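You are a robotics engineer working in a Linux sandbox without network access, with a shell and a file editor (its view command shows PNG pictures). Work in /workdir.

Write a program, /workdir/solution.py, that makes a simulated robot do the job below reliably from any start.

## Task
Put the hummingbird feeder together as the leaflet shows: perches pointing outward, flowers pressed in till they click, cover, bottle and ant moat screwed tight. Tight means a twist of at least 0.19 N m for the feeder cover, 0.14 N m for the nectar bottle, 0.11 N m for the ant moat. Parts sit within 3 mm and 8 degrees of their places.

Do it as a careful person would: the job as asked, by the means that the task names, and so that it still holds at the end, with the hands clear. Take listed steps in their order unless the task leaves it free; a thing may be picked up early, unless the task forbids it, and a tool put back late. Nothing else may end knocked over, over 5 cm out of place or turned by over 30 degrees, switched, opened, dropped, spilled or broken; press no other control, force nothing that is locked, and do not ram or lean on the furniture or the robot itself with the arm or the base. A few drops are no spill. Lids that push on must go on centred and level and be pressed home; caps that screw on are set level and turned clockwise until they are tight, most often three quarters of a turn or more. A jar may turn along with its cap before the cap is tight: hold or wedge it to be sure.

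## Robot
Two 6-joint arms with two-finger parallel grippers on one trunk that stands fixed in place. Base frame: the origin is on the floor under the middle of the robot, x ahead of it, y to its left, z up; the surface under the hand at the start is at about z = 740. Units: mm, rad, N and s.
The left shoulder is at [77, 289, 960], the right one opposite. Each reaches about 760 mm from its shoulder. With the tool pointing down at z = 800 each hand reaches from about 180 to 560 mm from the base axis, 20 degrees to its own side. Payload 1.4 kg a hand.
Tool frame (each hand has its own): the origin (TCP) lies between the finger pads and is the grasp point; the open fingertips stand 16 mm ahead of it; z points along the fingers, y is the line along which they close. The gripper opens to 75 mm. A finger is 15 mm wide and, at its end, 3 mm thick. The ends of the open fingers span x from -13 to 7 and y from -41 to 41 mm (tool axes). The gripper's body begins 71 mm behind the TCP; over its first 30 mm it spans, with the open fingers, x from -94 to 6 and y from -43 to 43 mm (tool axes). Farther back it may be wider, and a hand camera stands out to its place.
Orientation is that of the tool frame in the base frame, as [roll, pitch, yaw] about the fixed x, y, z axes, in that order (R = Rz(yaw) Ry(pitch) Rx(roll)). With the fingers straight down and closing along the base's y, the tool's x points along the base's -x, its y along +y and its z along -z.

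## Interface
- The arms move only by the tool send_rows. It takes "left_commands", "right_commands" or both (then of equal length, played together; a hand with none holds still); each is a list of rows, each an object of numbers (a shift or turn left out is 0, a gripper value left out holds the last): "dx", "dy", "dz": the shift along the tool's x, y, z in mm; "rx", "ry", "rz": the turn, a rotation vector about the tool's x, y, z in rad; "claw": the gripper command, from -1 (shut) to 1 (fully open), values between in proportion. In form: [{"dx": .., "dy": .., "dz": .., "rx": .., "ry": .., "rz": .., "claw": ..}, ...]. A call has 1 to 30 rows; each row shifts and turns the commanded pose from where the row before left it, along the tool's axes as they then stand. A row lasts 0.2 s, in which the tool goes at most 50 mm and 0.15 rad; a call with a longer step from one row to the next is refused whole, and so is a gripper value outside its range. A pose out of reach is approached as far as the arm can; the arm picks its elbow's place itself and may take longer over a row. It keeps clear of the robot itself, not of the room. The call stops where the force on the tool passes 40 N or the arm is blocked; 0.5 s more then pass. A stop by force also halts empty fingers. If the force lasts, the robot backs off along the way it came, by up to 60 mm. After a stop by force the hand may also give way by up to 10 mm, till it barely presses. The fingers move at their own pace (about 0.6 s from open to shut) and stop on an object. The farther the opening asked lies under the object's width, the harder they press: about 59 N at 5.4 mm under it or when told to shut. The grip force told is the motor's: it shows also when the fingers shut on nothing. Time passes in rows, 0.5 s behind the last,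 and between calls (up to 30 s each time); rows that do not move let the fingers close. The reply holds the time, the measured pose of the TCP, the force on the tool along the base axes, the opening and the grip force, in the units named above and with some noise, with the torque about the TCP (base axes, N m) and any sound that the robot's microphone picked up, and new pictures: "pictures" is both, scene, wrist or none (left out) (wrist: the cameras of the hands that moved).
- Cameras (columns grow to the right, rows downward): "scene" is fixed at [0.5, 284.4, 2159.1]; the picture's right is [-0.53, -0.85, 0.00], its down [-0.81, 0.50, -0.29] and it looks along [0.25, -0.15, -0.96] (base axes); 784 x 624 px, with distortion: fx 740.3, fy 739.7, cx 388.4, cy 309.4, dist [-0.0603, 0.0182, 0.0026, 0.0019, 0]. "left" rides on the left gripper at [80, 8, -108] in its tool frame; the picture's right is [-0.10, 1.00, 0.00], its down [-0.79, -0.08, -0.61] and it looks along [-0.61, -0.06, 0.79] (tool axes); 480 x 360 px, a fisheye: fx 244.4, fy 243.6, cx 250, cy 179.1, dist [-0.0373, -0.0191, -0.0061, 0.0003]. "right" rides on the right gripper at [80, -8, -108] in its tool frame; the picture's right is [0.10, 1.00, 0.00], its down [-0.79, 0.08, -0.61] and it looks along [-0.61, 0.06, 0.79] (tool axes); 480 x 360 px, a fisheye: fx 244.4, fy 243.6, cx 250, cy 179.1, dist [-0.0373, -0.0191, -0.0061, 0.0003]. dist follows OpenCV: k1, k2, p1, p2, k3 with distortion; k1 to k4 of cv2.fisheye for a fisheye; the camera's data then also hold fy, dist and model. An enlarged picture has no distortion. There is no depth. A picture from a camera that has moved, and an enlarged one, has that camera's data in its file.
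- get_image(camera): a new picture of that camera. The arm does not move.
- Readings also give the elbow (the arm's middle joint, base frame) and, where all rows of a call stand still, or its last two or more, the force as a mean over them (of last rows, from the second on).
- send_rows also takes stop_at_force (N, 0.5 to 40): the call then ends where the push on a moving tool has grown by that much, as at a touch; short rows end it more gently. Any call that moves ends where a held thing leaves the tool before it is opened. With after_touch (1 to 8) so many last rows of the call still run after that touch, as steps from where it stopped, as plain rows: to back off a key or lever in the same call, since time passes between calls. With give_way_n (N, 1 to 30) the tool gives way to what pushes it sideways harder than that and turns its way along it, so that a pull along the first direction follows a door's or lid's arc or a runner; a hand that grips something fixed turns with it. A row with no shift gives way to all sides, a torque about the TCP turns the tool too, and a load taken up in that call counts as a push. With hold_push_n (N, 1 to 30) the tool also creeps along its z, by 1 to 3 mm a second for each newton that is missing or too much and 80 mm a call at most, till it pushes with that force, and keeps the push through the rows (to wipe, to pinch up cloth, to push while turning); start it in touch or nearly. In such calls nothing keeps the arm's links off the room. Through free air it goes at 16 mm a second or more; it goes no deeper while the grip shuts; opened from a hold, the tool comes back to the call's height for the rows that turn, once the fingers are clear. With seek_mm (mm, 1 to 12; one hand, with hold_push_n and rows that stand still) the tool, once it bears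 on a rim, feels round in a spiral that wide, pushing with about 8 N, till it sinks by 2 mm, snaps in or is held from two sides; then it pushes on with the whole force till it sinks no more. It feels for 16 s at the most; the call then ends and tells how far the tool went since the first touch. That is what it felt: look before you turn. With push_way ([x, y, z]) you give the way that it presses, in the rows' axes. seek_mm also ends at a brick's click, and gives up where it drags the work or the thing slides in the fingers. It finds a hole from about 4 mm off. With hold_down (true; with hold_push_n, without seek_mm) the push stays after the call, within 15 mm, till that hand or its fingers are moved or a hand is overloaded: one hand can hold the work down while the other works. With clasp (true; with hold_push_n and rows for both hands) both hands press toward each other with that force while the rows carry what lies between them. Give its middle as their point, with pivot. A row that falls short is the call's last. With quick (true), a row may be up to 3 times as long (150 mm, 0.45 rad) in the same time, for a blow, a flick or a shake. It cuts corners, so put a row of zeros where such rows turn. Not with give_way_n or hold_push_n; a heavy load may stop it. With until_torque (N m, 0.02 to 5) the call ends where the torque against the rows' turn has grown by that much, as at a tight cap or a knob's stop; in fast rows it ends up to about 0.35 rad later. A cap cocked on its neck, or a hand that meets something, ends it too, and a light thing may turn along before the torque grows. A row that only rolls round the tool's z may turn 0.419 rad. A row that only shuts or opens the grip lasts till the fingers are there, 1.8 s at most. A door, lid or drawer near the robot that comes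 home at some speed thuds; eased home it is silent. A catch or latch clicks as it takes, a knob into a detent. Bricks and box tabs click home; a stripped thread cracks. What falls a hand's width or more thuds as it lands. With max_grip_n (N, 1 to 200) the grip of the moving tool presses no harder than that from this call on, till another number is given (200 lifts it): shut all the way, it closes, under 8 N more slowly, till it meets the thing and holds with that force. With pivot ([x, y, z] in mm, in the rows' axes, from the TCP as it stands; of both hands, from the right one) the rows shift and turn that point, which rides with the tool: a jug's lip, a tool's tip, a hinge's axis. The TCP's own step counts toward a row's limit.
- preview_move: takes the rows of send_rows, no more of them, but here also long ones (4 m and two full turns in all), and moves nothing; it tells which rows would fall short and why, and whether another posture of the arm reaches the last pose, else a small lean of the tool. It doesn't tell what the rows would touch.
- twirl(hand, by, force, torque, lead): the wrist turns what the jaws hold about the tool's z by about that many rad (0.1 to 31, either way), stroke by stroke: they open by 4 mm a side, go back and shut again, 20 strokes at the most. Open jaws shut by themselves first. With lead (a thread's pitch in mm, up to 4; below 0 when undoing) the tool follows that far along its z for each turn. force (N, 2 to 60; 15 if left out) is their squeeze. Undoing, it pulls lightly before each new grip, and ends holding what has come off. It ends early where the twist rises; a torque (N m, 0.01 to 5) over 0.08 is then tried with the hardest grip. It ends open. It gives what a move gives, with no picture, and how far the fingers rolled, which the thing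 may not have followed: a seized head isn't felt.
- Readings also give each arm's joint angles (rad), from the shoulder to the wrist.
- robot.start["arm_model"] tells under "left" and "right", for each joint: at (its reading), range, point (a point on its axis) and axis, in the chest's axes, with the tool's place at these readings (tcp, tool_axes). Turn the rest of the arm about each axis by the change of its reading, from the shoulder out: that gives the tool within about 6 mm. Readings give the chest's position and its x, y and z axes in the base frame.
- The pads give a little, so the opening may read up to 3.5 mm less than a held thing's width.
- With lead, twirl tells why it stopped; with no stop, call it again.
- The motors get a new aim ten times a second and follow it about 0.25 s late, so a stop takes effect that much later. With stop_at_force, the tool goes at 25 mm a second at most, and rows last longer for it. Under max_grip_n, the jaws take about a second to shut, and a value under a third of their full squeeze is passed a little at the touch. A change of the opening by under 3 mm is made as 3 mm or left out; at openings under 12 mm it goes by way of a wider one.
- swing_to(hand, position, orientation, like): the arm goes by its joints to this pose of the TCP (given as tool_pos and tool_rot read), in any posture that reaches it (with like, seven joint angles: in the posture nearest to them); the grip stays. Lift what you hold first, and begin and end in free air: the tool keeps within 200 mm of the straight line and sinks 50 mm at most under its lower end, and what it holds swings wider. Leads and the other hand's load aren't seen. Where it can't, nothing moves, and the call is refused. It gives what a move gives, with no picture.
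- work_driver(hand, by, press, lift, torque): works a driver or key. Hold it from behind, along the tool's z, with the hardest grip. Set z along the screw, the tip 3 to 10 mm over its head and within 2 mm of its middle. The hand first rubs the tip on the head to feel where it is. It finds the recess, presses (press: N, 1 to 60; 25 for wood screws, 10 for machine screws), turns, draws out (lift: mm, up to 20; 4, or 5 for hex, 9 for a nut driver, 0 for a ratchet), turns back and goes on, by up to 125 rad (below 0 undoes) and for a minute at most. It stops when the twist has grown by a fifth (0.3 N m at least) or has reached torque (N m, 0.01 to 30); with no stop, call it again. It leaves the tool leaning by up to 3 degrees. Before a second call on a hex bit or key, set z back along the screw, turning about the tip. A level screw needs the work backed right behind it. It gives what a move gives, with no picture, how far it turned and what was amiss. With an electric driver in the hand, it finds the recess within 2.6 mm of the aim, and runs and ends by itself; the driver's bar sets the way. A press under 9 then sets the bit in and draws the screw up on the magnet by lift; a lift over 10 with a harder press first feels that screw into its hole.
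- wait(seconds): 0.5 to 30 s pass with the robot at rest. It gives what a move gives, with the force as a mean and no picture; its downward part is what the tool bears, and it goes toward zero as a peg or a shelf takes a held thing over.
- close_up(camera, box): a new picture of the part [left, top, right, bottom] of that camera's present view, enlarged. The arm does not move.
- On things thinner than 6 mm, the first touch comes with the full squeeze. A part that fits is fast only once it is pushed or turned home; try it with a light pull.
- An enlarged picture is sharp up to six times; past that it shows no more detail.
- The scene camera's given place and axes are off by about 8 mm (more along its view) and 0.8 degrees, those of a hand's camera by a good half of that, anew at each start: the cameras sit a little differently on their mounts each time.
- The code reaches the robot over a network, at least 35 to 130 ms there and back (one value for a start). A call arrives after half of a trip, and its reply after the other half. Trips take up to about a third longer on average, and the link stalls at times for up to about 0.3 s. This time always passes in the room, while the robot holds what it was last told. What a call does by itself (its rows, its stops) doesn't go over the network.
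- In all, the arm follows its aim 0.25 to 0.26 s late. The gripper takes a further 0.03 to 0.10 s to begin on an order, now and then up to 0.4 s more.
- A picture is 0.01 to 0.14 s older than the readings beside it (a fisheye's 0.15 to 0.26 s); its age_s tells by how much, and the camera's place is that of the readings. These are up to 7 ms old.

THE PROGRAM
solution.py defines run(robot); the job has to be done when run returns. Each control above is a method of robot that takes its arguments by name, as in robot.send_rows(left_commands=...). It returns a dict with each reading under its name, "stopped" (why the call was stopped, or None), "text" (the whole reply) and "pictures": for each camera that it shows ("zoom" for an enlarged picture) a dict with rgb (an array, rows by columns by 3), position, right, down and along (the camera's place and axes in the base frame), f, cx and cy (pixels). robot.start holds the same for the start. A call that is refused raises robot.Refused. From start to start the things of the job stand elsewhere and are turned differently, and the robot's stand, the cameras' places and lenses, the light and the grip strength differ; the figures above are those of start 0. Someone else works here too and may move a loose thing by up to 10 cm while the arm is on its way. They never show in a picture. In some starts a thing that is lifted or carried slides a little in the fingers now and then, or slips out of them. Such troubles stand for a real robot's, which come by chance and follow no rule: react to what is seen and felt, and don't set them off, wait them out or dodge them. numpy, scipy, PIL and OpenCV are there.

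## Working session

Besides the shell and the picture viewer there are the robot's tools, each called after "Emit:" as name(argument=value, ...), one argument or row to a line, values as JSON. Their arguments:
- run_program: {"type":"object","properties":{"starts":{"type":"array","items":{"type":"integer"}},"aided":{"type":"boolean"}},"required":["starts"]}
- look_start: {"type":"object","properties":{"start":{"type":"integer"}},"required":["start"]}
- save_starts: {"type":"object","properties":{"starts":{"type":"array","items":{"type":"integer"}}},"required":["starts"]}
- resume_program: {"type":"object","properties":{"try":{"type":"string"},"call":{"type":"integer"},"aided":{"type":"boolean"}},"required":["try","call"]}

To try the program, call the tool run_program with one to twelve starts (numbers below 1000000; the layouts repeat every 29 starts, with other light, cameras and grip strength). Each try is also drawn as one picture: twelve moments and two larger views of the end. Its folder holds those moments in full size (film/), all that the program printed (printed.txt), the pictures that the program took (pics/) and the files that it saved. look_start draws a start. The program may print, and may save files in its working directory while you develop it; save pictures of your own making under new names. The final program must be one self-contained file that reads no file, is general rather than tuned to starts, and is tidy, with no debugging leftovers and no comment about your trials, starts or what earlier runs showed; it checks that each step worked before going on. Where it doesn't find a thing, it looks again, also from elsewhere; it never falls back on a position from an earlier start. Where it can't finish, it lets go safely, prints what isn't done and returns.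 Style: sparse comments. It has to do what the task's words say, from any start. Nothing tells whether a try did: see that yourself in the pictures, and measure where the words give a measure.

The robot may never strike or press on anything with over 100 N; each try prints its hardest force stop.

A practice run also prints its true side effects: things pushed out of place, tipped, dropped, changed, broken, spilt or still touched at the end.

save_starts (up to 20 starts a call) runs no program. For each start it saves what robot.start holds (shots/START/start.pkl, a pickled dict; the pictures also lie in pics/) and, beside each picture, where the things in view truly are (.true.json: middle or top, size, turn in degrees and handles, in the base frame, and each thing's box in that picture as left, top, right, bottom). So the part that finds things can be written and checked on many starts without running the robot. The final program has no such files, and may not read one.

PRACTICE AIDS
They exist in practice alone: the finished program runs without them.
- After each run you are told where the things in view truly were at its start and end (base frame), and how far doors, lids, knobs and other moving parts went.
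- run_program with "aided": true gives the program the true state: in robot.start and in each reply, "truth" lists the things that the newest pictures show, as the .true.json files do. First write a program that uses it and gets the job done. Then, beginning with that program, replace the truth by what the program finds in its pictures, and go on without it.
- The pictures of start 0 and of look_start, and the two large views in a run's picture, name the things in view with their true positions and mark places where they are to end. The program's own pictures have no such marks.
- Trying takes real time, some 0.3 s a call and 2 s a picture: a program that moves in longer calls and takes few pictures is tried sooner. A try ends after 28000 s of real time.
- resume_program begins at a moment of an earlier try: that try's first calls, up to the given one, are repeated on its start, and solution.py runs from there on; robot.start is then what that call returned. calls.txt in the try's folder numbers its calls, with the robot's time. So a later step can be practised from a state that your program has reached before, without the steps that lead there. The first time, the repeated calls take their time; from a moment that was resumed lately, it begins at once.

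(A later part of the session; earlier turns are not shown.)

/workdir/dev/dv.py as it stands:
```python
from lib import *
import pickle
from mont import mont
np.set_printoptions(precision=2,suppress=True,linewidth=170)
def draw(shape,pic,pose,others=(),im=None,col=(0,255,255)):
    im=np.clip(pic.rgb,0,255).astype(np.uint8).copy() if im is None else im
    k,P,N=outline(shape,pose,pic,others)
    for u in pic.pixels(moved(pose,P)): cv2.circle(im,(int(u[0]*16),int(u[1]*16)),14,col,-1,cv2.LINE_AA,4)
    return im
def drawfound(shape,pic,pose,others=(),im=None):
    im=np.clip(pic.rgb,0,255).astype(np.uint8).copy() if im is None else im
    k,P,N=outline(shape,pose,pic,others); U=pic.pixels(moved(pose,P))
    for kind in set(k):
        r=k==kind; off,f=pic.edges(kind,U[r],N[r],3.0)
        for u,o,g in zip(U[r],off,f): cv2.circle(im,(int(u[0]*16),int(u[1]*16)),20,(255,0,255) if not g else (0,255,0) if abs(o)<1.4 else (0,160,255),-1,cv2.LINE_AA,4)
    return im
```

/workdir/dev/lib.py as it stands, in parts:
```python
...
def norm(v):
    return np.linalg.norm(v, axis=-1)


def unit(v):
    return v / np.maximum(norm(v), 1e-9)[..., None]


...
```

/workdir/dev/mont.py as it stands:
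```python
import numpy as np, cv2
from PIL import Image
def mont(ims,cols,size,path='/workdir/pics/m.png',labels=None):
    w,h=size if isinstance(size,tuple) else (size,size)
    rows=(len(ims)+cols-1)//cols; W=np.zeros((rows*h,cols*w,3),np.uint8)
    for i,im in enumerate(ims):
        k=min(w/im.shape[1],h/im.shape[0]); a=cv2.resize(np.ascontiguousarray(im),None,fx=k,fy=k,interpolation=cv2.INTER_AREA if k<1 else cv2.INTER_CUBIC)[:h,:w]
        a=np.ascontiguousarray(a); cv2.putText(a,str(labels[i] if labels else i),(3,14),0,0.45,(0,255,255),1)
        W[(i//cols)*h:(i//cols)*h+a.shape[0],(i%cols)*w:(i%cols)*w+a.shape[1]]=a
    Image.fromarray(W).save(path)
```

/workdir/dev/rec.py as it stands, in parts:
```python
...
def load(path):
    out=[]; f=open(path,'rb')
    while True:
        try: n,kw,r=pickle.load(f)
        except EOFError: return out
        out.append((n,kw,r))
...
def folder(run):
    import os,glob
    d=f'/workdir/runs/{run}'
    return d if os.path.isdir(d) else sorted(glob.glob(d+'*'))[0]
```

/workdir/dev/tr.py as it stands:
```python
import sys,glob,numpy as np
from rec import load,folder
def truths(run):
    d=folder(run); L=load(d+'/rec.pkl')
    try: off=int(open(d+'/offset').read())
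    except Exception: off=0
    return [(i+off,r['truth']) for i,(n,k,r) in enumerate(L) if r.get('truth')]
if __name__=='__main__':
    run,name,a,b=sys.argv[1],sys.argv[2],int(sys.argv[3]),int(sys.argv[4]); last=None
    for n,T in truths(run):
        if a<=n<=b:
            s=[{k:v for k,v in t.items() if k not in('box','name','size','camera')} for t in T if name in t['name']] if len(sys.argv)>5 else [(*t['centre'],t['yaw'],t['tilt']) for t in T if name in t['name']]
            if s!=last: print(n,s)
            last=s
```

```bash
cd /workdir/dev; cat > t19.py <<'EOF'
from dv import *
from rec import *
import sys,re
for run,a,b in (('041_start1',503,690),('041_start1',709,833),('041_start16',224,336),('041_start16',468,560),('041_start16',700,836),('041_start17',303,390),('041_start17',420,620),('041_start3',290,421)):
    L=load(folder(run)+'/rec.pkl'); rows=pickle.load(open(f'/tmp/w/{run}.bias','rb')); print(run)
    log=open(folder(run)+'/log.txt').read().split('\n')
    for l in log:
        w=l.split()
        if w[:1]==['down'] and a<=int(w[1])<=b:
            n=int(w[1]); g=[r for r in rows if r['n']<n and r['name']!='letgo'][-1]; nm={'perch':'perch','flower':'feeding flower'}[g['name']]
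            def tr(k,name,p):
                for j in range(k,0,-1):
                    c=[t for t in L[j][2].get('truth') or [] if t['name']==name]
                    if c: return min(c,key=lambda t:norm(np.array(t['centre'])-p))
            out=[]
            for k in (n-1,n):
                t=tr(k,nm,g['pose'][:3,3]); B=tr(k,'feeder basin',0*g['pose'][:3,3]); C=tr(k,'feeder cover',0*g['pose'][:3,3])
                out.append(np.array(t['centre'])-C['centre'])
            s=unit(g['pose'][:3,3]-g['cam'][:3,3])
            print(' ',n,w[2],'est',(g['pose']-g['seat'])[:2,3].round(1),'true rel',out[0],out[1],t['tilt'],'cover',C['centre'][:2],C['yaw'],'sight',s.round(1)) 
EOF
python t19.py
```

```text
041_start1
  525 19.1 est [-0.2 -0.2] true rel [45.  3. 12.] [45.  3.  7.] 1 cover [379.0, -126.0] 23.0 sight [ 0.7 -0.6 -0.5]
  543 18.7 est [-0.4  0.2] true rel [45.  4. 11.] [45.  3.  7.] 1 cover [379.0, -126.0] 23.0 sight [ 0.7 -0.5 -0.5]
  551 19.3 est [-0.3 -0.7] true rel [44.  3. 11.] [44.  1.  8.] 1 cover [380.0, -126.0] 22.0 sight [ 0.7 -0.6 -0.5]
  561 19.4 est [1.1 0.3] true rel [46.  3. 10.] [45.  4.  8.] 1 cover [381.0, -127.0] 22.0 sight [ 0.7 -0.6 -0.5]
  573 18.7 est [-1.6 -0.2] true rel [42.  3. 12.] [43.  3.  7.] 0 cover [381.0, -127.0] 22.0 sight [ 0.7 -0.6 -0.5]
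  585 19.7 est [ 1.  -1.3] true rel [45.  2. 11.] [45.  1.  7.] 0 cover [382.0, -127.0] 21.0 sight [ 0.7 -0.6 -0.5]
  601 19.5 est [-0.1  1.4] true rel [44.  4. 11.] [44.  4.  8.] 1 cover [382.0, -127.0] 21.0 sight [ 0.7 -0.6 -0.5]
  611 19.4 est [-1.5 -1.3] true rel [43.  1. 10.] [43.  1.  7.] 1 cover [383.0, -128.0] 21.0 sight [ 0.7 -0.6 -0.5]
  627 20.3 est [-0.6  0.1] true rel [44.  1. 10.] [43.  0.  8.] 1 cover [384.0, -129.0] 21.0 sight [ 0.2 -0.9 -0.5]
  641 19.7 est [ 0.4 -0.1] true rel [45.  0. 11.] [44.  0.  7.] 2 cover [385.0, -130.0] 20.0 sight [ 0.2 -0.9 -0.5]
  657 20.1 est [-0.7 -0.9] true rel [43.  0. 12.] [42.  0.  8.] 2 cover [385.0, -130.0] 20.0 sight [ 0.2 -0.9 -0.5]
  673 20.3 est [ 0.7 -0.6] true rel [45.  0. 10.] [45. -1.  8.] 2 cover [385.0, -130.0] 20.0 sight [ 0.2 -0.9 -0.5]
  685 17.1 est [-0.5  1. ] true rel [43.  2. 10.] [44.  1.  4.] 2 cover [385.0, -130.0] 20.0 sight [ 0.2 -0.9 -0.4]
  686 13.3 est [-0.5  1. ] true rel [44.  1.  4.] [44.  0.  1.] 2 cover [385.0, -130.0] 20.0 sight [ 0.2 -0.9 -0.4]
041_start1
  740 18.1 est [ 0.5 -1.4] true rel [ 14. -38.  14.] [ 16. -40.   8.] 1 cover [387.0, -133.0] 19.0 sight [ 0.3 -1.  -0.2]
  741 17.8 est [ 0.5 -1.4] true rel [ 16. -40.   8.] [ 19. -44.   8.] 0 cover [387.0, -135.0] 19.0 sight [ 0.3 -1.  -0.2]
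  759 19.2 est [-1.   0.3] true rel [ 13. -38.  13.] [ 13. -38.   8.] 7 cover [387.0, -134.0] 19.0 sight [ 0.3 -1.  -0. ]
  771 19.4 est [ 0.6 -1. ] true rel [ 13. -33.  12.] [ 13. -33.   8.] 7 cover [388.0, -136.0] 19.0 sight [ 0.3 -1.  -0. ]
  779 19.2 est [-0.6  0.9] true rel [ 11. -30.  12.] [ 12. -33.   8.] 7 cover [388.0, -136.0] 19.0 sight [ 0.3 -1.  -0. ]
  795 19.2 est [-1.2 -1.3] true rel [ 10. -33.  12.] [ 11. -33.   8.] 7 cover [388.0, -138.0] 19.0 sight [ 0.3 -1.  -0. ]
  803 19.1 est [0.8 0.8] true rel [ 13. -30.  13.] [ 14. -32.   8.] 6 cover [388.0, -137.0] 19.0 sight [ 0.3 -1.  -0. ]
  813 19.2 est [-1.3  0.6] true rel [ 10. -30.  12.] [ 11. -32.   8.] 6 cover [388.0, -137.0] 19.0 sight [ 0.3 -1.  -0. ]
  831 19.0 est [ 1.4 -2.1] true rel [ 14. -34.  12.] [ 13. -34.   8.] 11 cover [389.0, -138.0] 19.0 sight [ 0.3 -1.  -0. ]
041_start16
  253 27.5 est [0.  1.6] true rel [-83.  33.  -6.] [-83.  33.  -7.] 0 cover [437.0, -119.0] -11.0 sight [ 0.6 -0.3 -0.7]
  263 27.4 est [ 0.4 -0.3] true rel [-83.  32.  -6.] [-82.  32.  -7.] 0 cover [437.0, -119.0] -11.0 sight [ 0.6 -0.3 -0.7]
  271 26.6 est [-0.7  0.5] true rel [-83.  32.  -5.] [-82.  31.  -7.] 0 cover [437.0, -119.0] -11.0 sight [ 0.6 -0.3 -0.7]
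  281 26.4 est [ 0.5 -0.7] true rel [-82.  31.  -3.] [-82.  30.  -7.] 1 cover [439.0, -120.0] -11.0 sight [ 0.6 -0.3 -0.7]
  291 26.5 est [0.9 1. ] true rel [-81.  33.  -2.] [-82.  34.  -7.] 1 cover [439.0, -121.0] -11.0 sight [ 0.6 -0.3 -0.7]
  309 26.0 est [-1.7 -2.3] true rel [-84.  30.  -1.] [-83.  29.  -7.] 1 cover [440.0, -121.0] -11.0 sight [ 0.6 -0.3 -0.7]
  317 25.9 est [1.4 0. ] true rel [-82.  32.  -3.] [-82.  32.  -6.] 2 cover [441.0, -121.0] -11.0 sight [ 0.6 -0.3 -0.7]
  329 22.6 est [-1.2  2. ] true rel [-84.  34.  -3.] [-84.  34.  -9.] 2 cover [441.0, -122.0] -11.0 sight [ 0.6 -0.3 -0.7]
  330 14.7 est [-1.2  2. ] true rel [-84.  34.  -9.] [-85.  33. -18.] 2 cover [442.0, -122.0] -11.0 sight [ 0.6 -0.3 -0.7]
041_start16
  494 19.8 est [-0.1  0.6] true rel [-20.  38.  11.] [-20.  37.   8.] 0 cover [426.0, -107.0] 2.0 sight [ 0.9  0.  -0.5]
  510 20.1 est [-0.9  0.4] true rel [-21.  38.  11.] [-21.  38.   8.] 0 cover [426.0, -107.0] 2.0 sight [ 0.9  0.  -0.5]
  524 20.3 est [-0.9 -0.7] true rel [-22.  37.  10.] [-21.  36.   8.] 0 cover [426.0, -107.0] 2.0 sight [ 0.9  0.  -0.5]
  534 20.1 est [0.4 0.2] true rel [-20.  38.  11.] [-20.  37.   8.] 0 cover [426.0, -107.0] 2.0 sight [ 0.9  0.  -0.5]
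  552 16.9 est [-2.1  0.2] true rel [-27.  35.  10.] [-27.  35.   4.] 1 cover [426.0, -107.0] 2.0 sight [ 0.9  0.1 -0.5]
  553 12.8 est [-2.1  0.2] true rel [-27.  35.   4.] [-26.  35.   1.] 0 cover [426.0, -107.0] 2.0 sight [ 0.9  0.1 -0.5]
041_start16
  731 19.7 est [-0.6 -0.6] true rel [  2. -46.  11.] [  3. -45.   8.] 1 cover [429.0, -114.0] 3.0 sight [ 0.3 -0.9 -0.3]
  741 19.4 est [-0.4 -0.4] true rel [  3. -45.  10.] [  3. -45.   7.] 1 cover [430.0, -116.0] 3.0 sight [ 0.3 -0.9 -0.3]
  759 19.2 est [-1.2 -0.3] true rel [  2. -45.  11.] [  2. -45.   7.] 1 cover [431.0, -117.0] 4.0 sight [ 0.3 -0.9 -0.3]
  771 19.8 est [-1.  -0.6] true rel [  2. -45.  10.] [  4. -49.   8.] 1 cover [431.0, -117.0] 4.0 sight [ 0.4 -0.9 -0.3]
  789 19.0 est [0.7 0.6] true rel [  4. -44.  12.] [  5. -44.   7.] 1 cover [432.0, -120.0] 5.0 sight [ 0.4 -0.9 -0.3]
  807 19.5 est [-2.2 -0.2] true rel [  3. -45.  11.] [  4. -45.   7.] 1 cover [433.0, -122.0] 5.0 sight [ 0.4 -0.9 -0.3]
  819 20.1 est [ 0.5 -1.6] true rel [  6. -47.  12.] [  7. -49.   8.] 1 cover [434.0, -123.0] 6.0 sight [ 0.4 -0.9 -0.3]
  829 15.2 est [-0.6  1.4] true rel [  5. -44.  12.] [  5. -44.   3.] 1 cover [434.0, -123.0] 6.0 sight [ 0.4 -0.9 -0.3]
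  830 13.3 est [-0.6  1.4] true rel [  5. -44.   3.] [  5. -44.   1.] 1 cover [435.0, -125.0] 6.0 sight [ 0.4 -0.9 -0.3]
041_start17
  337 27.5 est [-0.3  0.2] true rel [-83.  34.  -6.] [-83.  34.  -7.] 1 cover [413.0, -144.0] 51.0 sight [ 0.6 -0.3 -0.7]
  347 27.4 est [0.  0.5] true rel [-81.  33.  -4.] [-82.  34.  -7.] 0 cover [413.0, -144.0] 52.0 sight [ 0.6 -0.3 -0.7]
  365 26.7 est [-0.8  0.8] true rel [-83.  34.  -5.] [-83.  34.  -7.] 1 cover [415.0, -145.0] 52.0 sight [ 0.6 -0.3 -0.7]
  383 23.1 est [-0.5 -0.7] true rel [-83.  32.  -4.] [-84.  33.  -9.] 1 cover [418.0, -147.0] 53.0 sight [ 0.6 -0.3 -0.7]
  384 14.3 est [-0.5 -0.7] true rel [-84.  33.  -9.] [-84.  33. -19.] 1 cover [418.0, -147.0] 53.0 sight [ 0.6 -0.3 -0.7]
041_start17
  466 29.0 est [-0.4 -0. ] true rel [-82. -31.  -7.] [-82. -31.  -7.] 0 cover [397.0, -128.0] -50.0 sight [ 0.6  0.3 -0.7]
  478 28.6 est [-0.2 -0.5] true rel [-82. -31.  -6.] [-82. -31.  -7.] 0 cover [399.0, -127.0] -50.0 sight [ 0.6  0.3 -0.7]
  488 29.2 est [-0.6 -0.5] true rel [-82. -31.  -6.] [-82. -31.  -7.] 0 cover [399.0, -127.0] -50.0 sight [ 0.6  0.3 -0.7]
  519 26.5 est [0.1 0.3] true rel [-82. -30.  -4.] [-83. -30.  -8.] 4 cover [407.0, -123.0] -50.0 sight [ 0.6  0.3 -0.8]
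  529 28.0 est [0.3 0.2] true rel [-83. -30.  -4.] [-84. -30.  -7.] 1 cover [413.0, -121.0] -51.0 sight [ 0.5  0.2 -0.8]
  545 28.1 est [-0.3 -0.1] true rel [-83. -30.  -5.] [-83. -31.  -7.] 1 cover [413.0, -120.0] -51.0 sight [ 0.5  0.2 -0.8]
  561 27.8 est [ 0.6 -0.8] true rel [-83. -30.  -5.] [-82. -31.  -7.] 1 cover [415.0, -120.0] -51.0 sight [ 0.5  0.2 -0.8]
  573 28.2 est [0.2 1.4] true rel [-83. -28.  -5.] [-83. -28.  -7.] 1 cover [415.0, -120.0] -51.0 sight [ 0.5  0.2 -0.8]
  583 28.2 est [ 0.3 -1.4] true rel [-83. -32.  -4.] [-84. -32.  -7.] 1 cover [416.0, -119.0] -51.0 sight [ 0.5  0.2 -0.8]
  601 30.8 est [2.  1.6] true rel [-82. -28.  -2.] [-82. -28.  -2.] 1 cover [418.0, -118.0] -51.0 sight [ 0.5  0.2 -0.8]
  613 20.6 est [-1.7 -0.1] true rel [-85. -30.  -4.] [-86. -30. -14.] 0 cover [418.0, -118.0] -51.0 sight [ 0.5  0.2 -0.8]
  614 17.0 est [-1.7 -0.1] true rel [-86. -30. -14.] [-86. -30. -18.] 0 cover [418.0, -118.0] -51.0 sight [ 0.5  0.2 -0.8]
041_start3
  336 27.8 est [ 0.3 -0.5] true rel [-69. -57.  -6.] [-69. -57.  -7.] 1 cover [377.0, 44.0] -127.0 sight [ 0.5  0.4 -0.7]
  350 27.4 est [0.1 0. ] true rel [-69. -56.  -5.] [-69. -55.  -7.] 1 cover [377.0, 43.0] -127.0 sight [ 0.5  0.4 -0.7]
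  364 27.1 est [-1.1 -0.5] true rel [-70. -55.  -4.] [-70. -55.  -7.] 1 cover [377.0, 43.0] -127.0 sight [ 0.5  0.4 -0.7]
  382 27.7 est [2.  0.4] true rel [-66. -55.  -2.] [-66. -56.  -4.] 6 cover [377.0, 44.0] -127.0 sight [ 0.5  0.4 -0.7]
  398 24.7 est [-1.   1.6] true rel [-70. -53.  -3.] [-70. -54.  -8.] 5 cover [378.0, 44.0] -127.0 sight [ 0.5  0.4 -0.8]
  414 21.6 est [ 0.3 -1.5] true rel [-68. -57.  -5.] [-70. -58. -13.] 1 cover [378.0, 45.0] -127.0 sight [ 0.5  0.4 -0.8]
  415 15.8 est [ 0.3 -1.5] true rel [-70. -58. -13.] [-70. -58. -19.] 1 cover [379.0, 45.0] -127.0 sight [ 0.5  0.4 -0.8]
```

```bash
cd /workdir/dev; export OMP_NUM_THREADS=1; for a in "1 692 709" "16 617 630" "16 691 704" "16 836 878" "17 745 756"; do set -- $a; echo == $1; ./seg 041_start$1 $2 $3 125 | grep -v CHECK; done
```

```text
== 1
 look 692 left flower True [ 2.57 0. 0.95 66.18] [ 427.8 -134.7 774.9] 1.0
 check flower [-0.24 0.24 0.83 0.72 -0.73 -0.28]
site [ 384.78 -135.79] [ 384.78 -135.79]
 plan 692 flower [('left', 'main', 30, 30, ([ 392., -172., 791.]))]
 look 694 left flower True [12.81 0. 0.98 77.72] [372.4 411.7 749.4] 0.8
 look 696 left flower True [ 2.73 0. 0.91 64.38] [372.2 411.8 749.4] 0.9
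 gripped 698 flower 0.0 13.6 [-0.8, 1.0, 1.8]
SETBACK 698 the grip on the flower failed
 plan 700 flower [('left', 'main', 30, 30, ([ 392., -172., 791.]))]
 look 702 left flower False [ 0.23 -24.56 -26.01] [372.2 411.8 749.4] 0.9
SETBACK 702 the flower is not where it was
 discover left flower [399. 392. 746.] [ 0.33 -30.85 -0.23] False
 discover scene flower [398. 387. 746.] [ 0.75 17.38 5.41] False
SETBACK 709 the left arm was stopped: out of reach
 discover left flower [398. 385. 746.] [ 0.88 42.76 -0.59] True
== 16
 look 617 left flower True [ 2.1 0. 0.91 66.87] [ 390.4 -124.3 774.7] 1.4
 check flower [ 0.13 -0.27 0.95 -0.34 0.62 0.91]
 plan 617 flower [('left', 'petals', 34, 34, ([375., 91., 762.])), ('right', 'main', 26, 21, ([453., -71., 795.]))]
 look 619 left flower False [ 0.68 21.81 -8.12] [595.8 267. 761.5] 51.6
SETBACK 619 the flower is not where it was
 plan 620 flower [('left', 'main', 31, 31, ([447., -71., 792.]))]
 look 622 left flower True [ 8.63 0. 0.99 81.48] [628.9 392.6 751. ] 1.7
 look 624 left flower True [ 1.99 2. 0.94 70.91] [626.8 394.2 750.6] 1.8
 gripped 627 flower 0.0 13.6 [-9.0, -1.8, 1.5]
SETBACK 627 the grip on the flower failed
 plan 629 flower [('left', 'main', 21, 21, ([450., -70., 793.]))]
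== 16
 look 691 left flower True [ 1.16 0. 0.92 68.38] [455.1 -72.7 775.7] 1.7
 check flower [ 0.04 -0.16 0.52 -0.19 0.55 -0.64]
 plan 691 flower [('left', 'main', 31, 31, ([ 427., -147., 792.]))]
 look 693 left flower True [ 0. 0. 0.93 69.49] [653.4 402. 750.6] 37.5
 plan 693 flower [('left', 'main', 35, 14, ([375., 80., 770.])), ('right', 'main', 26, 20, ([ 473., -125., 795.]))]
 look 695 left flower True [15.22 0. 0.81 48.61] [651.7 403.7 750.9] 37.3
 look 697 left flower True [13.53 0. 0.81 49.66] [652.1 403.3 750.7] 37.2
 gripped 701 flower 0.0 13.6 [-10.0, -2.6, 1.8]
SETBACK 701 the grip on the flower failed
 plan 703 flower [('left', 'petals', 43, 34, ([375., 91., 762.])), ('right', 'main', 26, 20, ([ 473., -124., 795.]))]
== 16
 look 836 left flower True [ 9.93 0. 0.84 31.33] [ 442.1 -163.5 775.5] 1.1
 check flower [-0.05 -1.34 0.81 0.52 0.46 -1.42]
 discover scene flower [602. 270. 746.] [ 0.86 29. 10.84] True
 plan 841 flower [('left', 'petals', 38, 24, ([375., 89., 763.])), ('right', 'main', 26, 20, ([ 480., -134., 795.]))]
 look 843 left flower True [ 0. 0. 0.9 53.98] [606.8 265.1 746.7] 48.5
 plan 843 flower [('left', 'petals', 22, 24, ([375., 89., 763.])), ('right', 'main', 26, 20, ([ 480., -134., 795.]))]
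 look 845 left flower None [ 0.56 1.9 -8.69] [606.8 265.1 746.7] 48.5
 look 847 left flower True [18.56 2. 0.81 23.57] [600.1 269.5 749.9] 51.2
 gripped 851 flower 0.0 26.5 [-4.3, 0.2, 2.7]
SETBACK 851 the grip on the flower failed
 plan 853 flower [('left', 'rough', 24, 29, ([375., 85., 762.])), ('right', 'main', 26, 20, ([ 480., -134., 795.]))]
 look 855 left flower False [ 0. -22. 21.8] [600.1 269.5 749.9] 51.2
SETBACK 855 the flower is not where it was
 discover left flower [605. 303. 746.] [ 0.99 58.41 2.04] True
 plan 858 flower [('left', 'main', 30, 51, ([ 468., -128., 791.]))]
 look 860 left flower True [16.75 0. 0.98 51.74] [596.8 301.3 753.5] 36.7
 look 862 left flower True [12.42 0. 0.97 46.31] [597.5 301.6 752.5] 36.7
 gripped 864 flower 0.0 13.6 [0.1, 0.8, 2.3]
SETBACK 864 the grip on the flower failed
 plan 866 flower [('left', 'main', 30, 51, ([ 468., -128., 791.]))]
 look 868 left flower True [ 0. 0. 0.93 43.25] [596.2 287.2 753.4] 38.2
 plan 868 flower [('left', 'rough', 19, 14, ([371., 80., 768.])), ('right', 'main', 26, 20, ([ 480., -134., 795.]))]
 look 870 left flower True [ 4.28 0. 0.98 51.64] [595.9 287.5 753.3] 38.3
 look 872 left flower True [21.77 0. 0.99 47.14] [596.3 286.8 752.4] 38.2
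 gripped 876 flower 0.0 22.479381886997125 [-1.0, -0.4, 1.6]
SETBACK 876 the grip on the flower failed
SETBACK 878 no way was found to take the flower to its place
== 17
 look 745 left flower True [ 0.8 0. 0.83 47.08] [ 393.1 -168. 774.8] 0.4
 check flower [ 0.03 0.07 0.33 0.42 -0.39 -1.67]
site [ 426.89 -140.77] [ 426.89 -140.77]
 plan 745 flower [('left', 'petals', 29, 14, ([334., 111., 761.])), ('right', 'main', 26, 20, ([ 443., -184., 794.]))]
 look 748 left flower True [11.93 0. 0.84 47.91] [538.5 468.7 753.6] 50.6
 look 750 left flower True [26.32 0. 0.91 43.86] [538.9 469.2 751.9] 50.6
 gripped 754 flower 0.0 26.5 [-7.7, -1.3, 1.8]
SETBACK 754 the grip on the flower failed
 plan 756 flower [('left', 'main', 30, 30, ([ 465., -134., 791.]))]
```

```bash
cd /workdir/dev; export OMP_NUM_THREADS=1; cat > tn.py <<'EOF'
# truth of the thing nearest to a place, per call, beside the calls
import sys,numpy as np
from rec import *
run,a,b,x,y=sys.argv[1],*map(int,sys.argv[2:6]); L=load(folder(run)+'/rec.pkl'); name=sys.argv[6] if len(sys.argv)>6 else ''
try: off=int(open(folder(run)+'/offset').read())
except Exception: off=0
for n in range(a,b+1):
    k,kw,r=L[n-off]; T=[t for t in r.get('truth') or [] if name in t['name']]
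    t=min(T,key=lambda t:np.hypot(t['centre'][0]-x,t['centre'][1]-y)) if T else None
    s='left' if 'left_commands' in kw else 'right'
    print(n,k[:5],(t['centre'],t['yaw'],t['tilt']) if t else None,(r[s+'_tool_pos'],r[s+'_wrist_force'],r[s+'_gripper_width']) if k=='send_rows' else '')
EOF
python tn.py 041_start1 693 700 370 412 flower; python tn.py 041_start16 621 628 628 392 flower; python tn.py 041_start16 859 865 597 301 flower;  python tn.py 041_start17 747 755 538 469 flower; python calls.py 041_start1 p 300 694 696 702 511;
```

```text
693 send_ ([368.0, 414.0, 750.0], -27.0, 0) ([347.7, 438.0, 816.7], [5.0, 3.5, -1.1], 29.2)
694 close ([368.0, 414.0, 750.0], -27.0, 0) 
695 send_ ([368.0, 414.0, 750.0], -27.0, 0) ([357.4, 425.1, 783.8], [-0.5, 0.2, 2.0], 29.2)
696 close ([368.0, 414.0, 750.0], -27.0, 0) 
697 send_ ([368.0, 414.0, 750.0], -27.0, 0) ([363.3, 418.2, 764.2], [-1.3, 0.7, 2.8], 29.2)
698 send_ ([394.0, 386.0, 750.0], -38.0, 39) ([363.0, 417.5, 763.3], [-0.8, 1.0, 1.8], 0.0)
699 send_ ([394.0, 386.0, 750.0], -38.0, 39) ([364.8, 419.0, 763.3], [-1.7, -1.7, 1.9], 28.9)
700 send_ ([394.0, 386.0, 750.0], -38.0, 39) ([350.0, 434.4, 797.1], [1.0, -0.5, -3.0], 28.9)
621 send_ ([623.0, 392.0, 750.0], -39.0, 0) ([590.2, 384.1, 810.3], [8.8, 1.6, -1.4], 28.9)
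622 close ([623.0, 392.0, 750.0], -39.0, 0) 
623 send_ ([623.0, 392.0, 750.0], -39.0, 0) ([609.9, 384.5, 784.4], [-9.5, -1.3, 1.2], 28.9)
624 close ([623.0, 392.0, 750.0], -39.0, 0) 
625 send_ ([623.0, 392.0, 750.0], -39.0, 0) ([623.1, 390.8, 764.8], [-9.7, -1.8, 0.9], 28.9)
626 send_ ([623.0, 392.0, 750.0], -39.0, 0) ([617.3, 390.8, 762.5], [-9.7, -2.6, 2.2], 28.9)
627 send_ ([647.0, 404.0, 750.0], -42.0, 39) ([617.0, 390.6, 762.2], [-9.0, -1.8, 1.5], 0.0)
628 send_ ([647.0, 404.0, 750.0], -42.0, 39) ([618.1, 390.7, 763.2], [0.4, -0.7, 1.3], 28.9)
859 send_ ([594.0, 300.0, 750.0], 98.0, 38) ([575.5, 328.4, 816.6], [-9.5, -1.8, 0.2], 28.9)
860 close ([594.0, 300.0, 750.0], 98.0, 38) 
861 send_ ([594.0, 300.0, 750.0], 98.0, 38) ([579.3, 308.3, 788.9], [-8.3, -1.3, 1.2], 28.9)
862 close ([594.0, 300.0, 750.0], 98.0, 38) 
863 send_ ([594.0, 300.0, 750.0], 98.0, 38) ([591.7, 305.9, 770.0], [-8.5, -0.5, 1.2], 28.9)
864 send_ ([595.0, 289.0, 750.0], 101.0, 35) ([594.0, 306.0, 771.1], [0.1, 0.8, 2.3], 0.0)
865 send_ ([591.0, 285.0, 750.0], 121.0, 39) ([596.4, 306.2, 770.3], [-2.2, 0.1, 0.4], 28.9)
747 send_ ([531.0, 478.0, 752.0], -84.0, 52) ([524.0, 443.1, 811.8], [10.9, 1.1, -0.9], 42.5)
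748 close ([531.0, 478.0, 752.0], -84.0, 52) 
749 send_ ([531.0, 478.0, 752.0], -84.0, 52) ([530.1, 460.0, 794.5], [1.7, 0.0, 1.8], 42.5)
750 close ([531.0, 478.0, 752.0], -84.0, 52) 
751 send_ ([531.0, 478.0, 752.0], -84.0, 52) ([527.2, 471.4, 769.7], [-3.9, -1.0, 1.1], 42.5)
752 send_ ([531.0, 478.0, 752.0], -84.0, 52) ([528.5, 469.7, 768.9], [-2.6, -2.6, 1.4], 42.5)
753 send_ ([531.0, 478.0, 752.0], -84.0, 52) ([528.2, 470.8, 769.2], [-10.1, -1.7, 2.6], 42.5)
754 send_ ([532.0, 500.0, 750.0], -125.0, 39) ([529.2, 472.5, 769.9], [-7.7, -1.3, 1.8], 0.0)
755 send_ ([532.0, 500.0, 750.0], -125.0, 39) ([531.8, 472.7, 770.7], [1.0, -0.4, 0.3], 41.8)
```

View /workdir/pics/m.png

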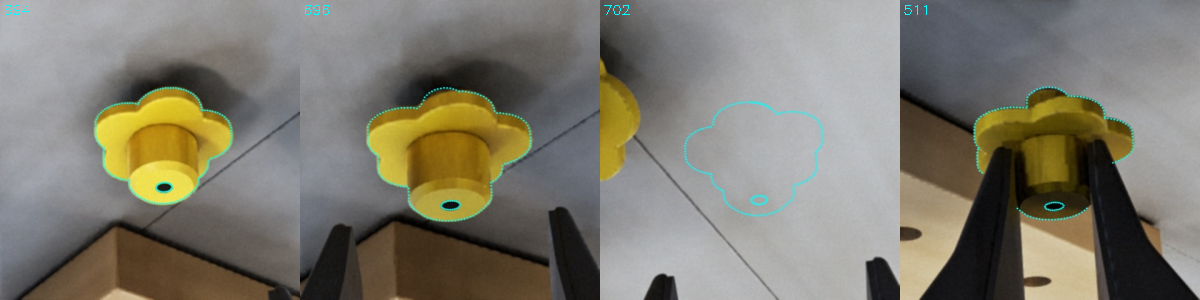

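```bash
cd /workdir/dev; export OMP_NUM_THREADS=1; cat > ev.py <<'EOF'
# events from the truth: things that jump or fall while not held
import sys,numpy as np
from rec import *
for run in sys.argv[2:]:
    L=load(folder(run)+'/rec.pkl'); name=sys.argv[1]; last=None; print(run)
    try: off=int(open(folder(run)+'/offset').read())
    except Exception: off=0
    for n,(k,kw,r) in enumerate(L):
        T=[t for t in r.get('truth') or [] if name in t['name']]
        if len(T)==1 and (last is None or np.abs(np.array(T[0]['centre'])-last).max()>12):
            last=np.array(T[0]['centre']); print(f"{n+off}:{last.astype(int).tolist()}",end=' ')
    print()
EOF
python ev.py bottle 041_start17 | cut -c1-600; python ev.py "nectar" 041_start17 041_start1| cut -c1-900; python ev.py basin 041_start2 041_start3 041_start17| cut -c1-900; ./seg 041_start2 183 245 110 | grep -v "over\|basin True"; python tr.py 041_start2 perch 200 262 | cut -c1-200 | awk 'NR%3==1'
```

```text
041_start17
4:[426, -326, 768] 71:[-393, -324, 28] 
041_start17
0:[426, -326, 768] 62:[475, -351, 768] 65:[448, -337, 768] 68:[372, -302, 768] 69:[-397, -323, 40] 
041_start1
0:[694, -297, 768] 
041_start2
0:[472, 32, 754] 95:[471, 33, 771] 97:[289, -152, 781] 99:[291, -153, 758] 179:[308, -146, 754] 184:[274, 86, 807] 185:[271, 85, 780] 238:[287, 75, 771] 256:[269, 78, 769] 262:[276, 81, 754] 707:[268, 67, 754] 
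041_start3
0:[545, 0, 754] 85:[542, 1, 771] 87:[372, 53, 775] 89:[371, 48, 762] 159:[333, 206, 777] 161:[325, 220, 754] 210:[373, 79, 754] 211:[385, 46, 754] 
041_start17
0:[545, 100, 754] 79:[541, 102, 772] 81:[398, -119, 779] 83:[398, -121, 758] 147:[412, -128, 754] 270:[417, -143, 754] 403:[404, -135, 754] 414:[391, -131, 754] 523:[408, -122, 754] 684:[423, -128, 754] 814:[429, -143, 754] 846:[438, -160, 754] 847:[445, -173, 754] 851:[422, -129, 754] 853:[413, -94, 754] 
 tight 183 [ -0.05 0.1 20.3 0.19 0.12 -19.9 ]
CHECKPOINT 183 None
 plan 183 perch [('right', 'main', 27, 0, ([ 353., -218., 773.]))]
 look 186 right perch False [0. -inf 3.73] [272.7 92.8 745.8] 27.2
SETBACK 186 the perch is not where it was
 plan 188 perch [('left', 'main', 3, 30, ([ 349., -213., 773.]))]
 look 191 left perch True [ 8.16 0. 0.78 34.08] [269.7 192.2 745.8] 28.0
 look 193 left perch None [ 0.73 25.95 -2.07] [269.7 192.2 745.8] 28.0
 gripped 196 perch 14.6 15.3 [-3.0, -0.5, 5.5]
 look 198 left perch True [1.26 0. 0.61 5.92] [270.1 191.3 768.3] 27.4
 plan 198 perch [('left', 'main', 2, 29, ([ 268., -212., 775.]))]
 look 201 left perch True [1.69 0. 0.55 0.39] [ 257.9 -227.5 788.9] 0.2
 look 202 left basin None [ 0.04 -28.16 15.92] [ 314.7 -155.2 753.6] 0.0
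 look 204 left basin None [ 0.1 -10.25 24.01] [ 314.7 -155.2 753.6] 0.0
 look 206 left basin None [ 0.11 -11.85 23.77] [ 314.7 -155.2 753.6] 0.0
 down 207 21.8 24.4 [-4.8, 6.3, 1.7] 
 down 208 14.7 21.1 [-0.3, 0.5, 3.1] 
 pushed 209 -3.7 
 look 213 left basin False [ 0. -20.35 -1.71] [ 314.7 -155.2 753.6] 0.0
SETBACK 213 the basin is not where it was
site [289.85 72.7 ] [289.85 72.7 ]
 plan 220 perch [('left', 'main', 5, 29, ([290., 4., 773.]))]
 look 222 left perch True [ 6.29 2. 0.83 40.78] [579.4 261. 746.1] 27.5
 look 224 left perch True [ 2.39 2. 0.78 30.25] [581.9 259.3 745.7] 27.2
 gripped 228 perch 14.6 15.3 [3.5, 1.2, 2.3]
 look 230 left perch True [13.08 0. 0.62 5.7 ] [569.9 260.3 762.1] 29.8
 plan 230 perch [('left', 'main', 2, 31, ([355., 52., 774.]))]
 look 232 left perch True [26.6 0. 0.59 3.82] [375. 46.1 786.7] 0.6
 look 233 left basin None [ 0.27 -25.07 2.4 ] [295.2 70.8 753.6] 0.7
 look 235 left basin None [ 0.28 -13.18 13.76] [295.2 70.8 753.6] 0.7
 look 237 left basin None [ 0.29 -12.25 11.09] [295.2 70.8 753.6] 0.7
 down 238 30.5 24.4 [-3.0, 2.4, 17.5] 
 look 240 left perch False [ 0.36 -14.58] [385.4 37.3 772.3] 2.2
 look 241 left basin None [ 0.33 -10.48 8.88] [295.2 70.8 753.6] 0.7
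 look 243 left basin None [ 0.28 -13.33 15.41] [295.2 70.8 753.6] 0.7
 look 245 left basin None [ 0.31 -14.62 14.7 ] [295.2 70.8 753.6] 0.7
200 [(329.0, 561.0, 746.0, 121.0, 27), (248.0, 433.0, 746.0, -118.0, 27), (265.0, 111.0, 750.0, -28.0, 14), (565.0, 274.0, 746.0, 23.0, 27), (256.0, -224.0, 789.0, -125.0, 0)]
205 [(329.0, 561.0, 746.0, 121.0, 27), (248.0, 433.0, 746.0, -118.0, 27), (265.0, 111.0, 750.0, -28.0, 14), (565.0, 274.0, 746.0, 23.0, 27), (254.0, -226.0, 771.0, -126.0, 0)]
209 [(329.0, 561.0, 746.0, 121.0, 27), (248.0, 433.0, 746.0, -118.0, 27), (265.0, 111.0, 750.0, -28.0, 14), (565.0, 274.0, 746.0, 23.0, 27), (255.0, -226.0, 753.0, -125.0, 1)]
229 [(329.0, 561.0, 746.0, 121.0, 27), (248.0, 433.0, 746.0, -118.0, 27), (265.0, 111.0, 750.0, -28.0, 14), (551.0, 274.0, 761.0, 24.0, 28), (249.0, -234.0, 746.0, -125.0, 27)]
236 [(329.0, 561.0, 746.0, 121.0, 27), (248.0, 433.0, 746.0, -118.0, 27), (265.0, 111.0, 750.0, -29.0, 13), (366.0, 56.0, 771.0, -17.0, 1), (249.0, -234.0, 746.0, -125.0, 27)]
239 [(329.0, 561.0, 746.0, 121.0, 27), (248.0, 433.0, 746.0, -118.0, 27), (264.0, 111.0, 750.0, -29.0, 12), (375.0, 49.0, 772.0, -16.0, 3), (249.0, -234.0, 746.0, -125.0, 27)]
244 [(329.0, 561.0, 746.0, 121.0, 27), (248.0, 433.0, 746.0, -118.0, 27), (255.0, 116.0, 750.0, -30.0, 12), (364.0, 58.0, 771.0, -17.0, 1), (249.0, -234.0, 746.0, -125.0, 27)]
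252 [(329.0, 561.0, 746.0, 121.0, 27), (248.0, 433.0, 746.0, -118.0, 27), (253.0, 117.0, 750.0, -31.0, 11), (379.0, 48.0, 771.0, -16.0, 4), (249.0, -234.0, 746.0, -125.0, 27)]
256 [(329.0, 561.0, 746.0, 121.0, 27), (248.0, 433.0, 746.0, -118.0, 27), (235.0, 123.0, 750.0, -30.0, 11), (357.0, 63.0, 771.0, -17.0, 3), (249.0, -234.0, 746.0, -125.0, 27)]
262 [(329.0, 561.0, 746.0, 121.0, 27), (248.0, 433.0, 746.0, -118.0, 27), (-972.0, 459.0, 14.0, 145.0, 13), (365.0, 57.0, 769.0, -17.0, 1), (249.0, -234.0, 746.0, -125.0, 27)]
```

```bash
cd /workdir/dev; export OMP_NUM_THREADS=1; python calls.py 041_start2 178 186 | cut -c1-220; python calls.py 041_start3 156 160 | cut -c1-220;  python - <<'EOF'
from rec import *
L=load(folder('041_start2')+'/rec.pkl')
print(np.array([[q.get(k,0) for k in ('dx','dy','dz','rx','ry','rz','claw')] for q in [v for k,v in L[184][1].items() if 'commands' in k][0]]).round(2)[:6])
EOF
./seg 041_start17 51 72 130; python calls.py 041_start17 56 69 | cut -c1-170; python tn.py 041_start17 58 69 430 -330 nectar | cut -c1-60; python tn.py 041_start17 58 69 430 -330 cover| cut -c1-60
```

```text
178 send_ r 4 [0. 0. 0. 0. 0. 0.] {'hold_push_n': 20, 'push_way': [0.007987261717858388, 0.03918778617722896, 0.9991999404847751]} > [ 302.7 -143.9  791.5] F [-6.1  0.  25.5] M [0.22 0.09 0.15] w 36.9 58.2  
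179 send_ r 4 [-0.   1.5  0.2  0.   0.3 30. ] {'hold_push_n': 20, 'push_way': [0.0018542438288097153, 0.029569614120574288, 0.9995610034913246]} > [ 307.8 -147.4  791.5] F [-1.1  1.1 15.5] M [-0.11  0.34  0.37] w 37.2 58
180 send_ r 4 [0. 0. 0. 0. 0. 0.] {'hold_push_n': 1, 'push_way': [-0.02131333286936707, 0.03268174202427805, 0.9992385328740371]} > [ 306.5 -148.6  792.6] F [ 0.8 -0.7 -0.5] M [-0.3  -0.06  0.15] w 37.0 57.6  
181 send_ r 1 [0. 0. 0. 0. 0. 0.] {'max_grip_n': 200} > [ 302.4 -145.9  791.1] F [ 1.   1.4 -0.9] M [-0.04  0.    0.04] w 56.0 0.1  
182 close_up right
183 close_up right
184 send_ r 30 [-81.6 201.3  -8.1 -16.7   1.3 177.6]  > [281.3  84.1 850.5] F [-4.4 -3.3 -1.7] M [-0.11 -0.07  0.03] w 37.0 46.0  
185 send_ r 4 [-15.3   0.1  28.5   0.   -0.    0. ]  > [277.8  85.3 822.3] F [-1.5 -0.3  3.1] M [-0.31 -0.1  -0.02] w 37.0 45.5  
186 close_up right
156 send_ l 1 [0. 0. 0. 0. 0. 0.] {'max_grip_n': 200} > [366.4  28.6 796.8] F [ 0.5 -0.1  0. ] M [-0.02  0.01  0.  ] w 56.1 0.1  
157 close_up left
158 close_up left
159 send_ l 21 [ 13.8 167.6 -78.4  19.6 -22.6  86.9]  > [314.7 219.6 812.9] F [ 0.3 -3.6  4.2] M [0.06 0.4  0.18] w 37.2 58.4  
160 close_up left
[[-5.700e-01 -2.140e+00 -2.744e+01  0.000e+00 -0.000e+00 -0.000e+00
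  -1.700e-01]
 [-0.000e+00  8.300e-01 -2.828e+01  0.000e+00 -0.000e+00 -0.000e+00
   0.000e+00]
 [-4.880e+00  6.700e-01  1.370e+00 -0.000e+00 -2.000e-02  1.100e-01
   0.000e+00]
 [-5.320e+00  1.240e+00  1.450e+00 -0.000e+00 -2.000e-02  1.100e-01
   0.000e+00]
 [-5.700e+00  1.870e+00  1.510e+00 -0.000e+00 -2.000e-02  1.100e-01
   0.000e+00]
 [-5.990e+00  2.530e+00  1.570e+00 -1.000e-02 -2.000e-02  1.100e-01
   0.000e+00]]
CHECKPOINT 51 None
site [ 399.96 -130.04] [552.91 95.03]
 plan 51 cover [('right', 'main', 10, 10, ([ 549., -292., 771.]))]
 look 53 right cover True [ 11.11 0. 0.96 128.12] [ 439.9 -190.6 754.6] 0.0
 look 55 right cover True [ 3.5 0. 0.94 119.6 ] [ 439.7 -190.5 754.6] 0.0
 gripped 59 cover 37.1 36 [-3.8, -0.9, 2.1]
 look 61 right cover True [ 0.43 0. 0.95 109.42] [ 441.2 -190. 773.1] 0.4
 plan 61 cover [('right', 'main', 10, 10, ([ 547., -290., 771.]))]
 look 64 right cover True [ 3.49 10. 0.82 63.96] [ 550.1 -293.9 779.4] 27.8
 look 70 right cover True [ 10.11 10. 0.98 140.38] [ 551.6 -287.3 754.6] 0.0
 plan 70 basin [('left', 'main', 10, 10, ([346., -70., 762.]))]
 present 72
 present 72
56 send_ r 8 [ 2.9  3.  19.8 -0.9 -0.1  0.2]  > [ 435.1 -182.4  773.7] F [-5.  -1.3  1.1] M [ 0.02  0.05 -0.05] w 56.0 0.1  
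57 send_ r 8 [-1.  -1.9 -0.3  0.7 -0.1 -1.2]  > [ 436.7 -183.2  773.1] F [-1.  -1.2  2.3] M [ 0.01  0.06 -0.06] w 56.0 0.1  
58 send_ r 8 [ 0.2 -0.4 -0.8  0.1  0.  -0. ]  > [ 435.6 -184.8  774.3] F [-5.7 -2.   2.1] M [ 0.03  0.02 -0.04] w 56.0 0.1  
59 send_ r 1 [0. 0. 0. 0. 0. 0.] {'max_grip_n': 200} > [ 435.8 -184.4  774.3] F [-3.8 -0.9  2.1] M [ 0.12  0.05 -0.02] w 37.1 58.4  
60 send_ r 5 [ -5.2   0.1 -24.4   0.   -0.    0. ]  > [ 436.9 -183.8  793.7] F [ 2.6  0.  -4.4] M [ 0.05 -0.03 -0.02] w 37.1 57.4  
61 close_up right
62 send_ r 17 [ -97.3 -115.8   17.8    2.4    0.    10.8]  > [ 550.3 -287.8  806.8] F [-4.7  0.3  6.6] M [-0.19  0.37 -0.01] w 37.1 57.9  
63 send_ r 4 [ 3.6  3.  10.4 -1.   0.4  0.4]  > [ 552.5 -288.4  799.1] F [-1.6  0.5 12.7] M [-0.29  0.11  0.07] w 37.1 57.9  
64 close_up right
65 send_ r 9 [ 1.6  3.7 -8.6 -1.   0.9  0.6]  > [ 543.9 -279.4  802.2] F [-6.7 -0.2  5.6] M [ 0.02 -0.19 -0.08] w 37.1 57.3  
66 send_ r 9 [-5.7 -4.7 -4.3  1.3 -1.4 -1.4]  > [ 549.3 -283.3  804.9] F [-4.3 -0.6  0.7] M [ 0.05  0.03 -0.02] w 37.1 57.8  
67 send_ r 5 [ 1.  -1.1  2.9  0.7 -0.2 -0.1]  > [ 548.1 -283.2  801.8] F [ 6.7 -0.4  5.1] M [ 0.04 -0.19 -0.02] w 37.1 58.3  
68 send_ r 1 [0. 0. 0. 0. 0. 0.] {'max_grip_n': 200} > [ 548.4 -283.8  799.6] F [ 4.5 -0.1  0.1] M [ 0.02  0.04 -0.03] w 56.1 0.0  
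69 send_ r 7 [ -1.5   0.1 -44.9  -0.    0.    0. ]  > [ 542.4 -284.6  841. ] F [-1.6  0.  -2.3] M [ 0.05 -0.05  0.  ] w 56.1 0.1  heard: thud, thud, thud
58 send_ ([426.0, -326.0, 768.0], -78.0, 90) ([435.6, -184.8
59 send_ ([426.0, -326.0, 768.0], -78.0, 90) ([435.8, -184.4
60 send_ ([430.0, -330.0, 774.0], -47.0, 97) ([436.9, -183.8
61 close ([430.0, -330.0, 774.0], -47.0, 97) 
62 send_ ([475.0, -351.0, 768.0], -28.0, 90) ([550.3, -287.8
63 send_ ([477.0, -352.0, 768.0], -28.0, 90) ([552.5, -288.4
64 close ([477.0, -352.0, 768.0], -28.0, 90) 
65 send_ ([448.0, -337.0, 768.0], -28.0, 90) ([543.9, -279.4
66 send_ ([448.0, -337.0, 768.0], -28.0, 90) ([549.3, -283.3
67 send_ ([448.0, -337.0, 768.0], -28.0, 90) ([548.1, -283.2
68 send_ ([372.0, -302.0, 768.0], 155.0, 90) ([548.4, -283.8
69 send_ ([-397.0, -323.0, 40.0], 119.0, 75) ([542.4, -284.6
58 send_ ([440.0, -186.0, 756.0], -75.0, 0) ([435.6, -184.8,
59 send_ ([440.0, -187.0, 756.0], -75.0, 0) ([435.8, -184.4,
60 send_ ([441.0, -187.0, 774.0], -75.0, 0) ([436.9, -183.8,
61 close ([441.0, -187.0, 774.0], -75.0, 0) 
62 send_ ([550.0, -286.0, 790.0], -83.0, 21) ([550.3, -287.8
63 send_ ([552.0, -287.0, 784.0], -82.0, 28) ([552.5, -288.4
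64 close ([552.0, -287.0, 784.0], -82.0, 28) 
65 send_ ([542.0, -280.0, 786.0], -84.0, 30) ([543.9, -279.4
66 send_ ([548.0, -283.0, 788.0], -83.0, 29) ([549.3, -283.3
67 send_ ([547.0, -283.0, 785.0], -82.0, 29) ([548.1, -283.2
68 send_ ([554.0, -281.0, 757.0], -110.0, 0) ([548.4, -283.8
69 send_ ([554.0, -280.0, 756.0], -110.0, 0) ([542.4, -284.6
```

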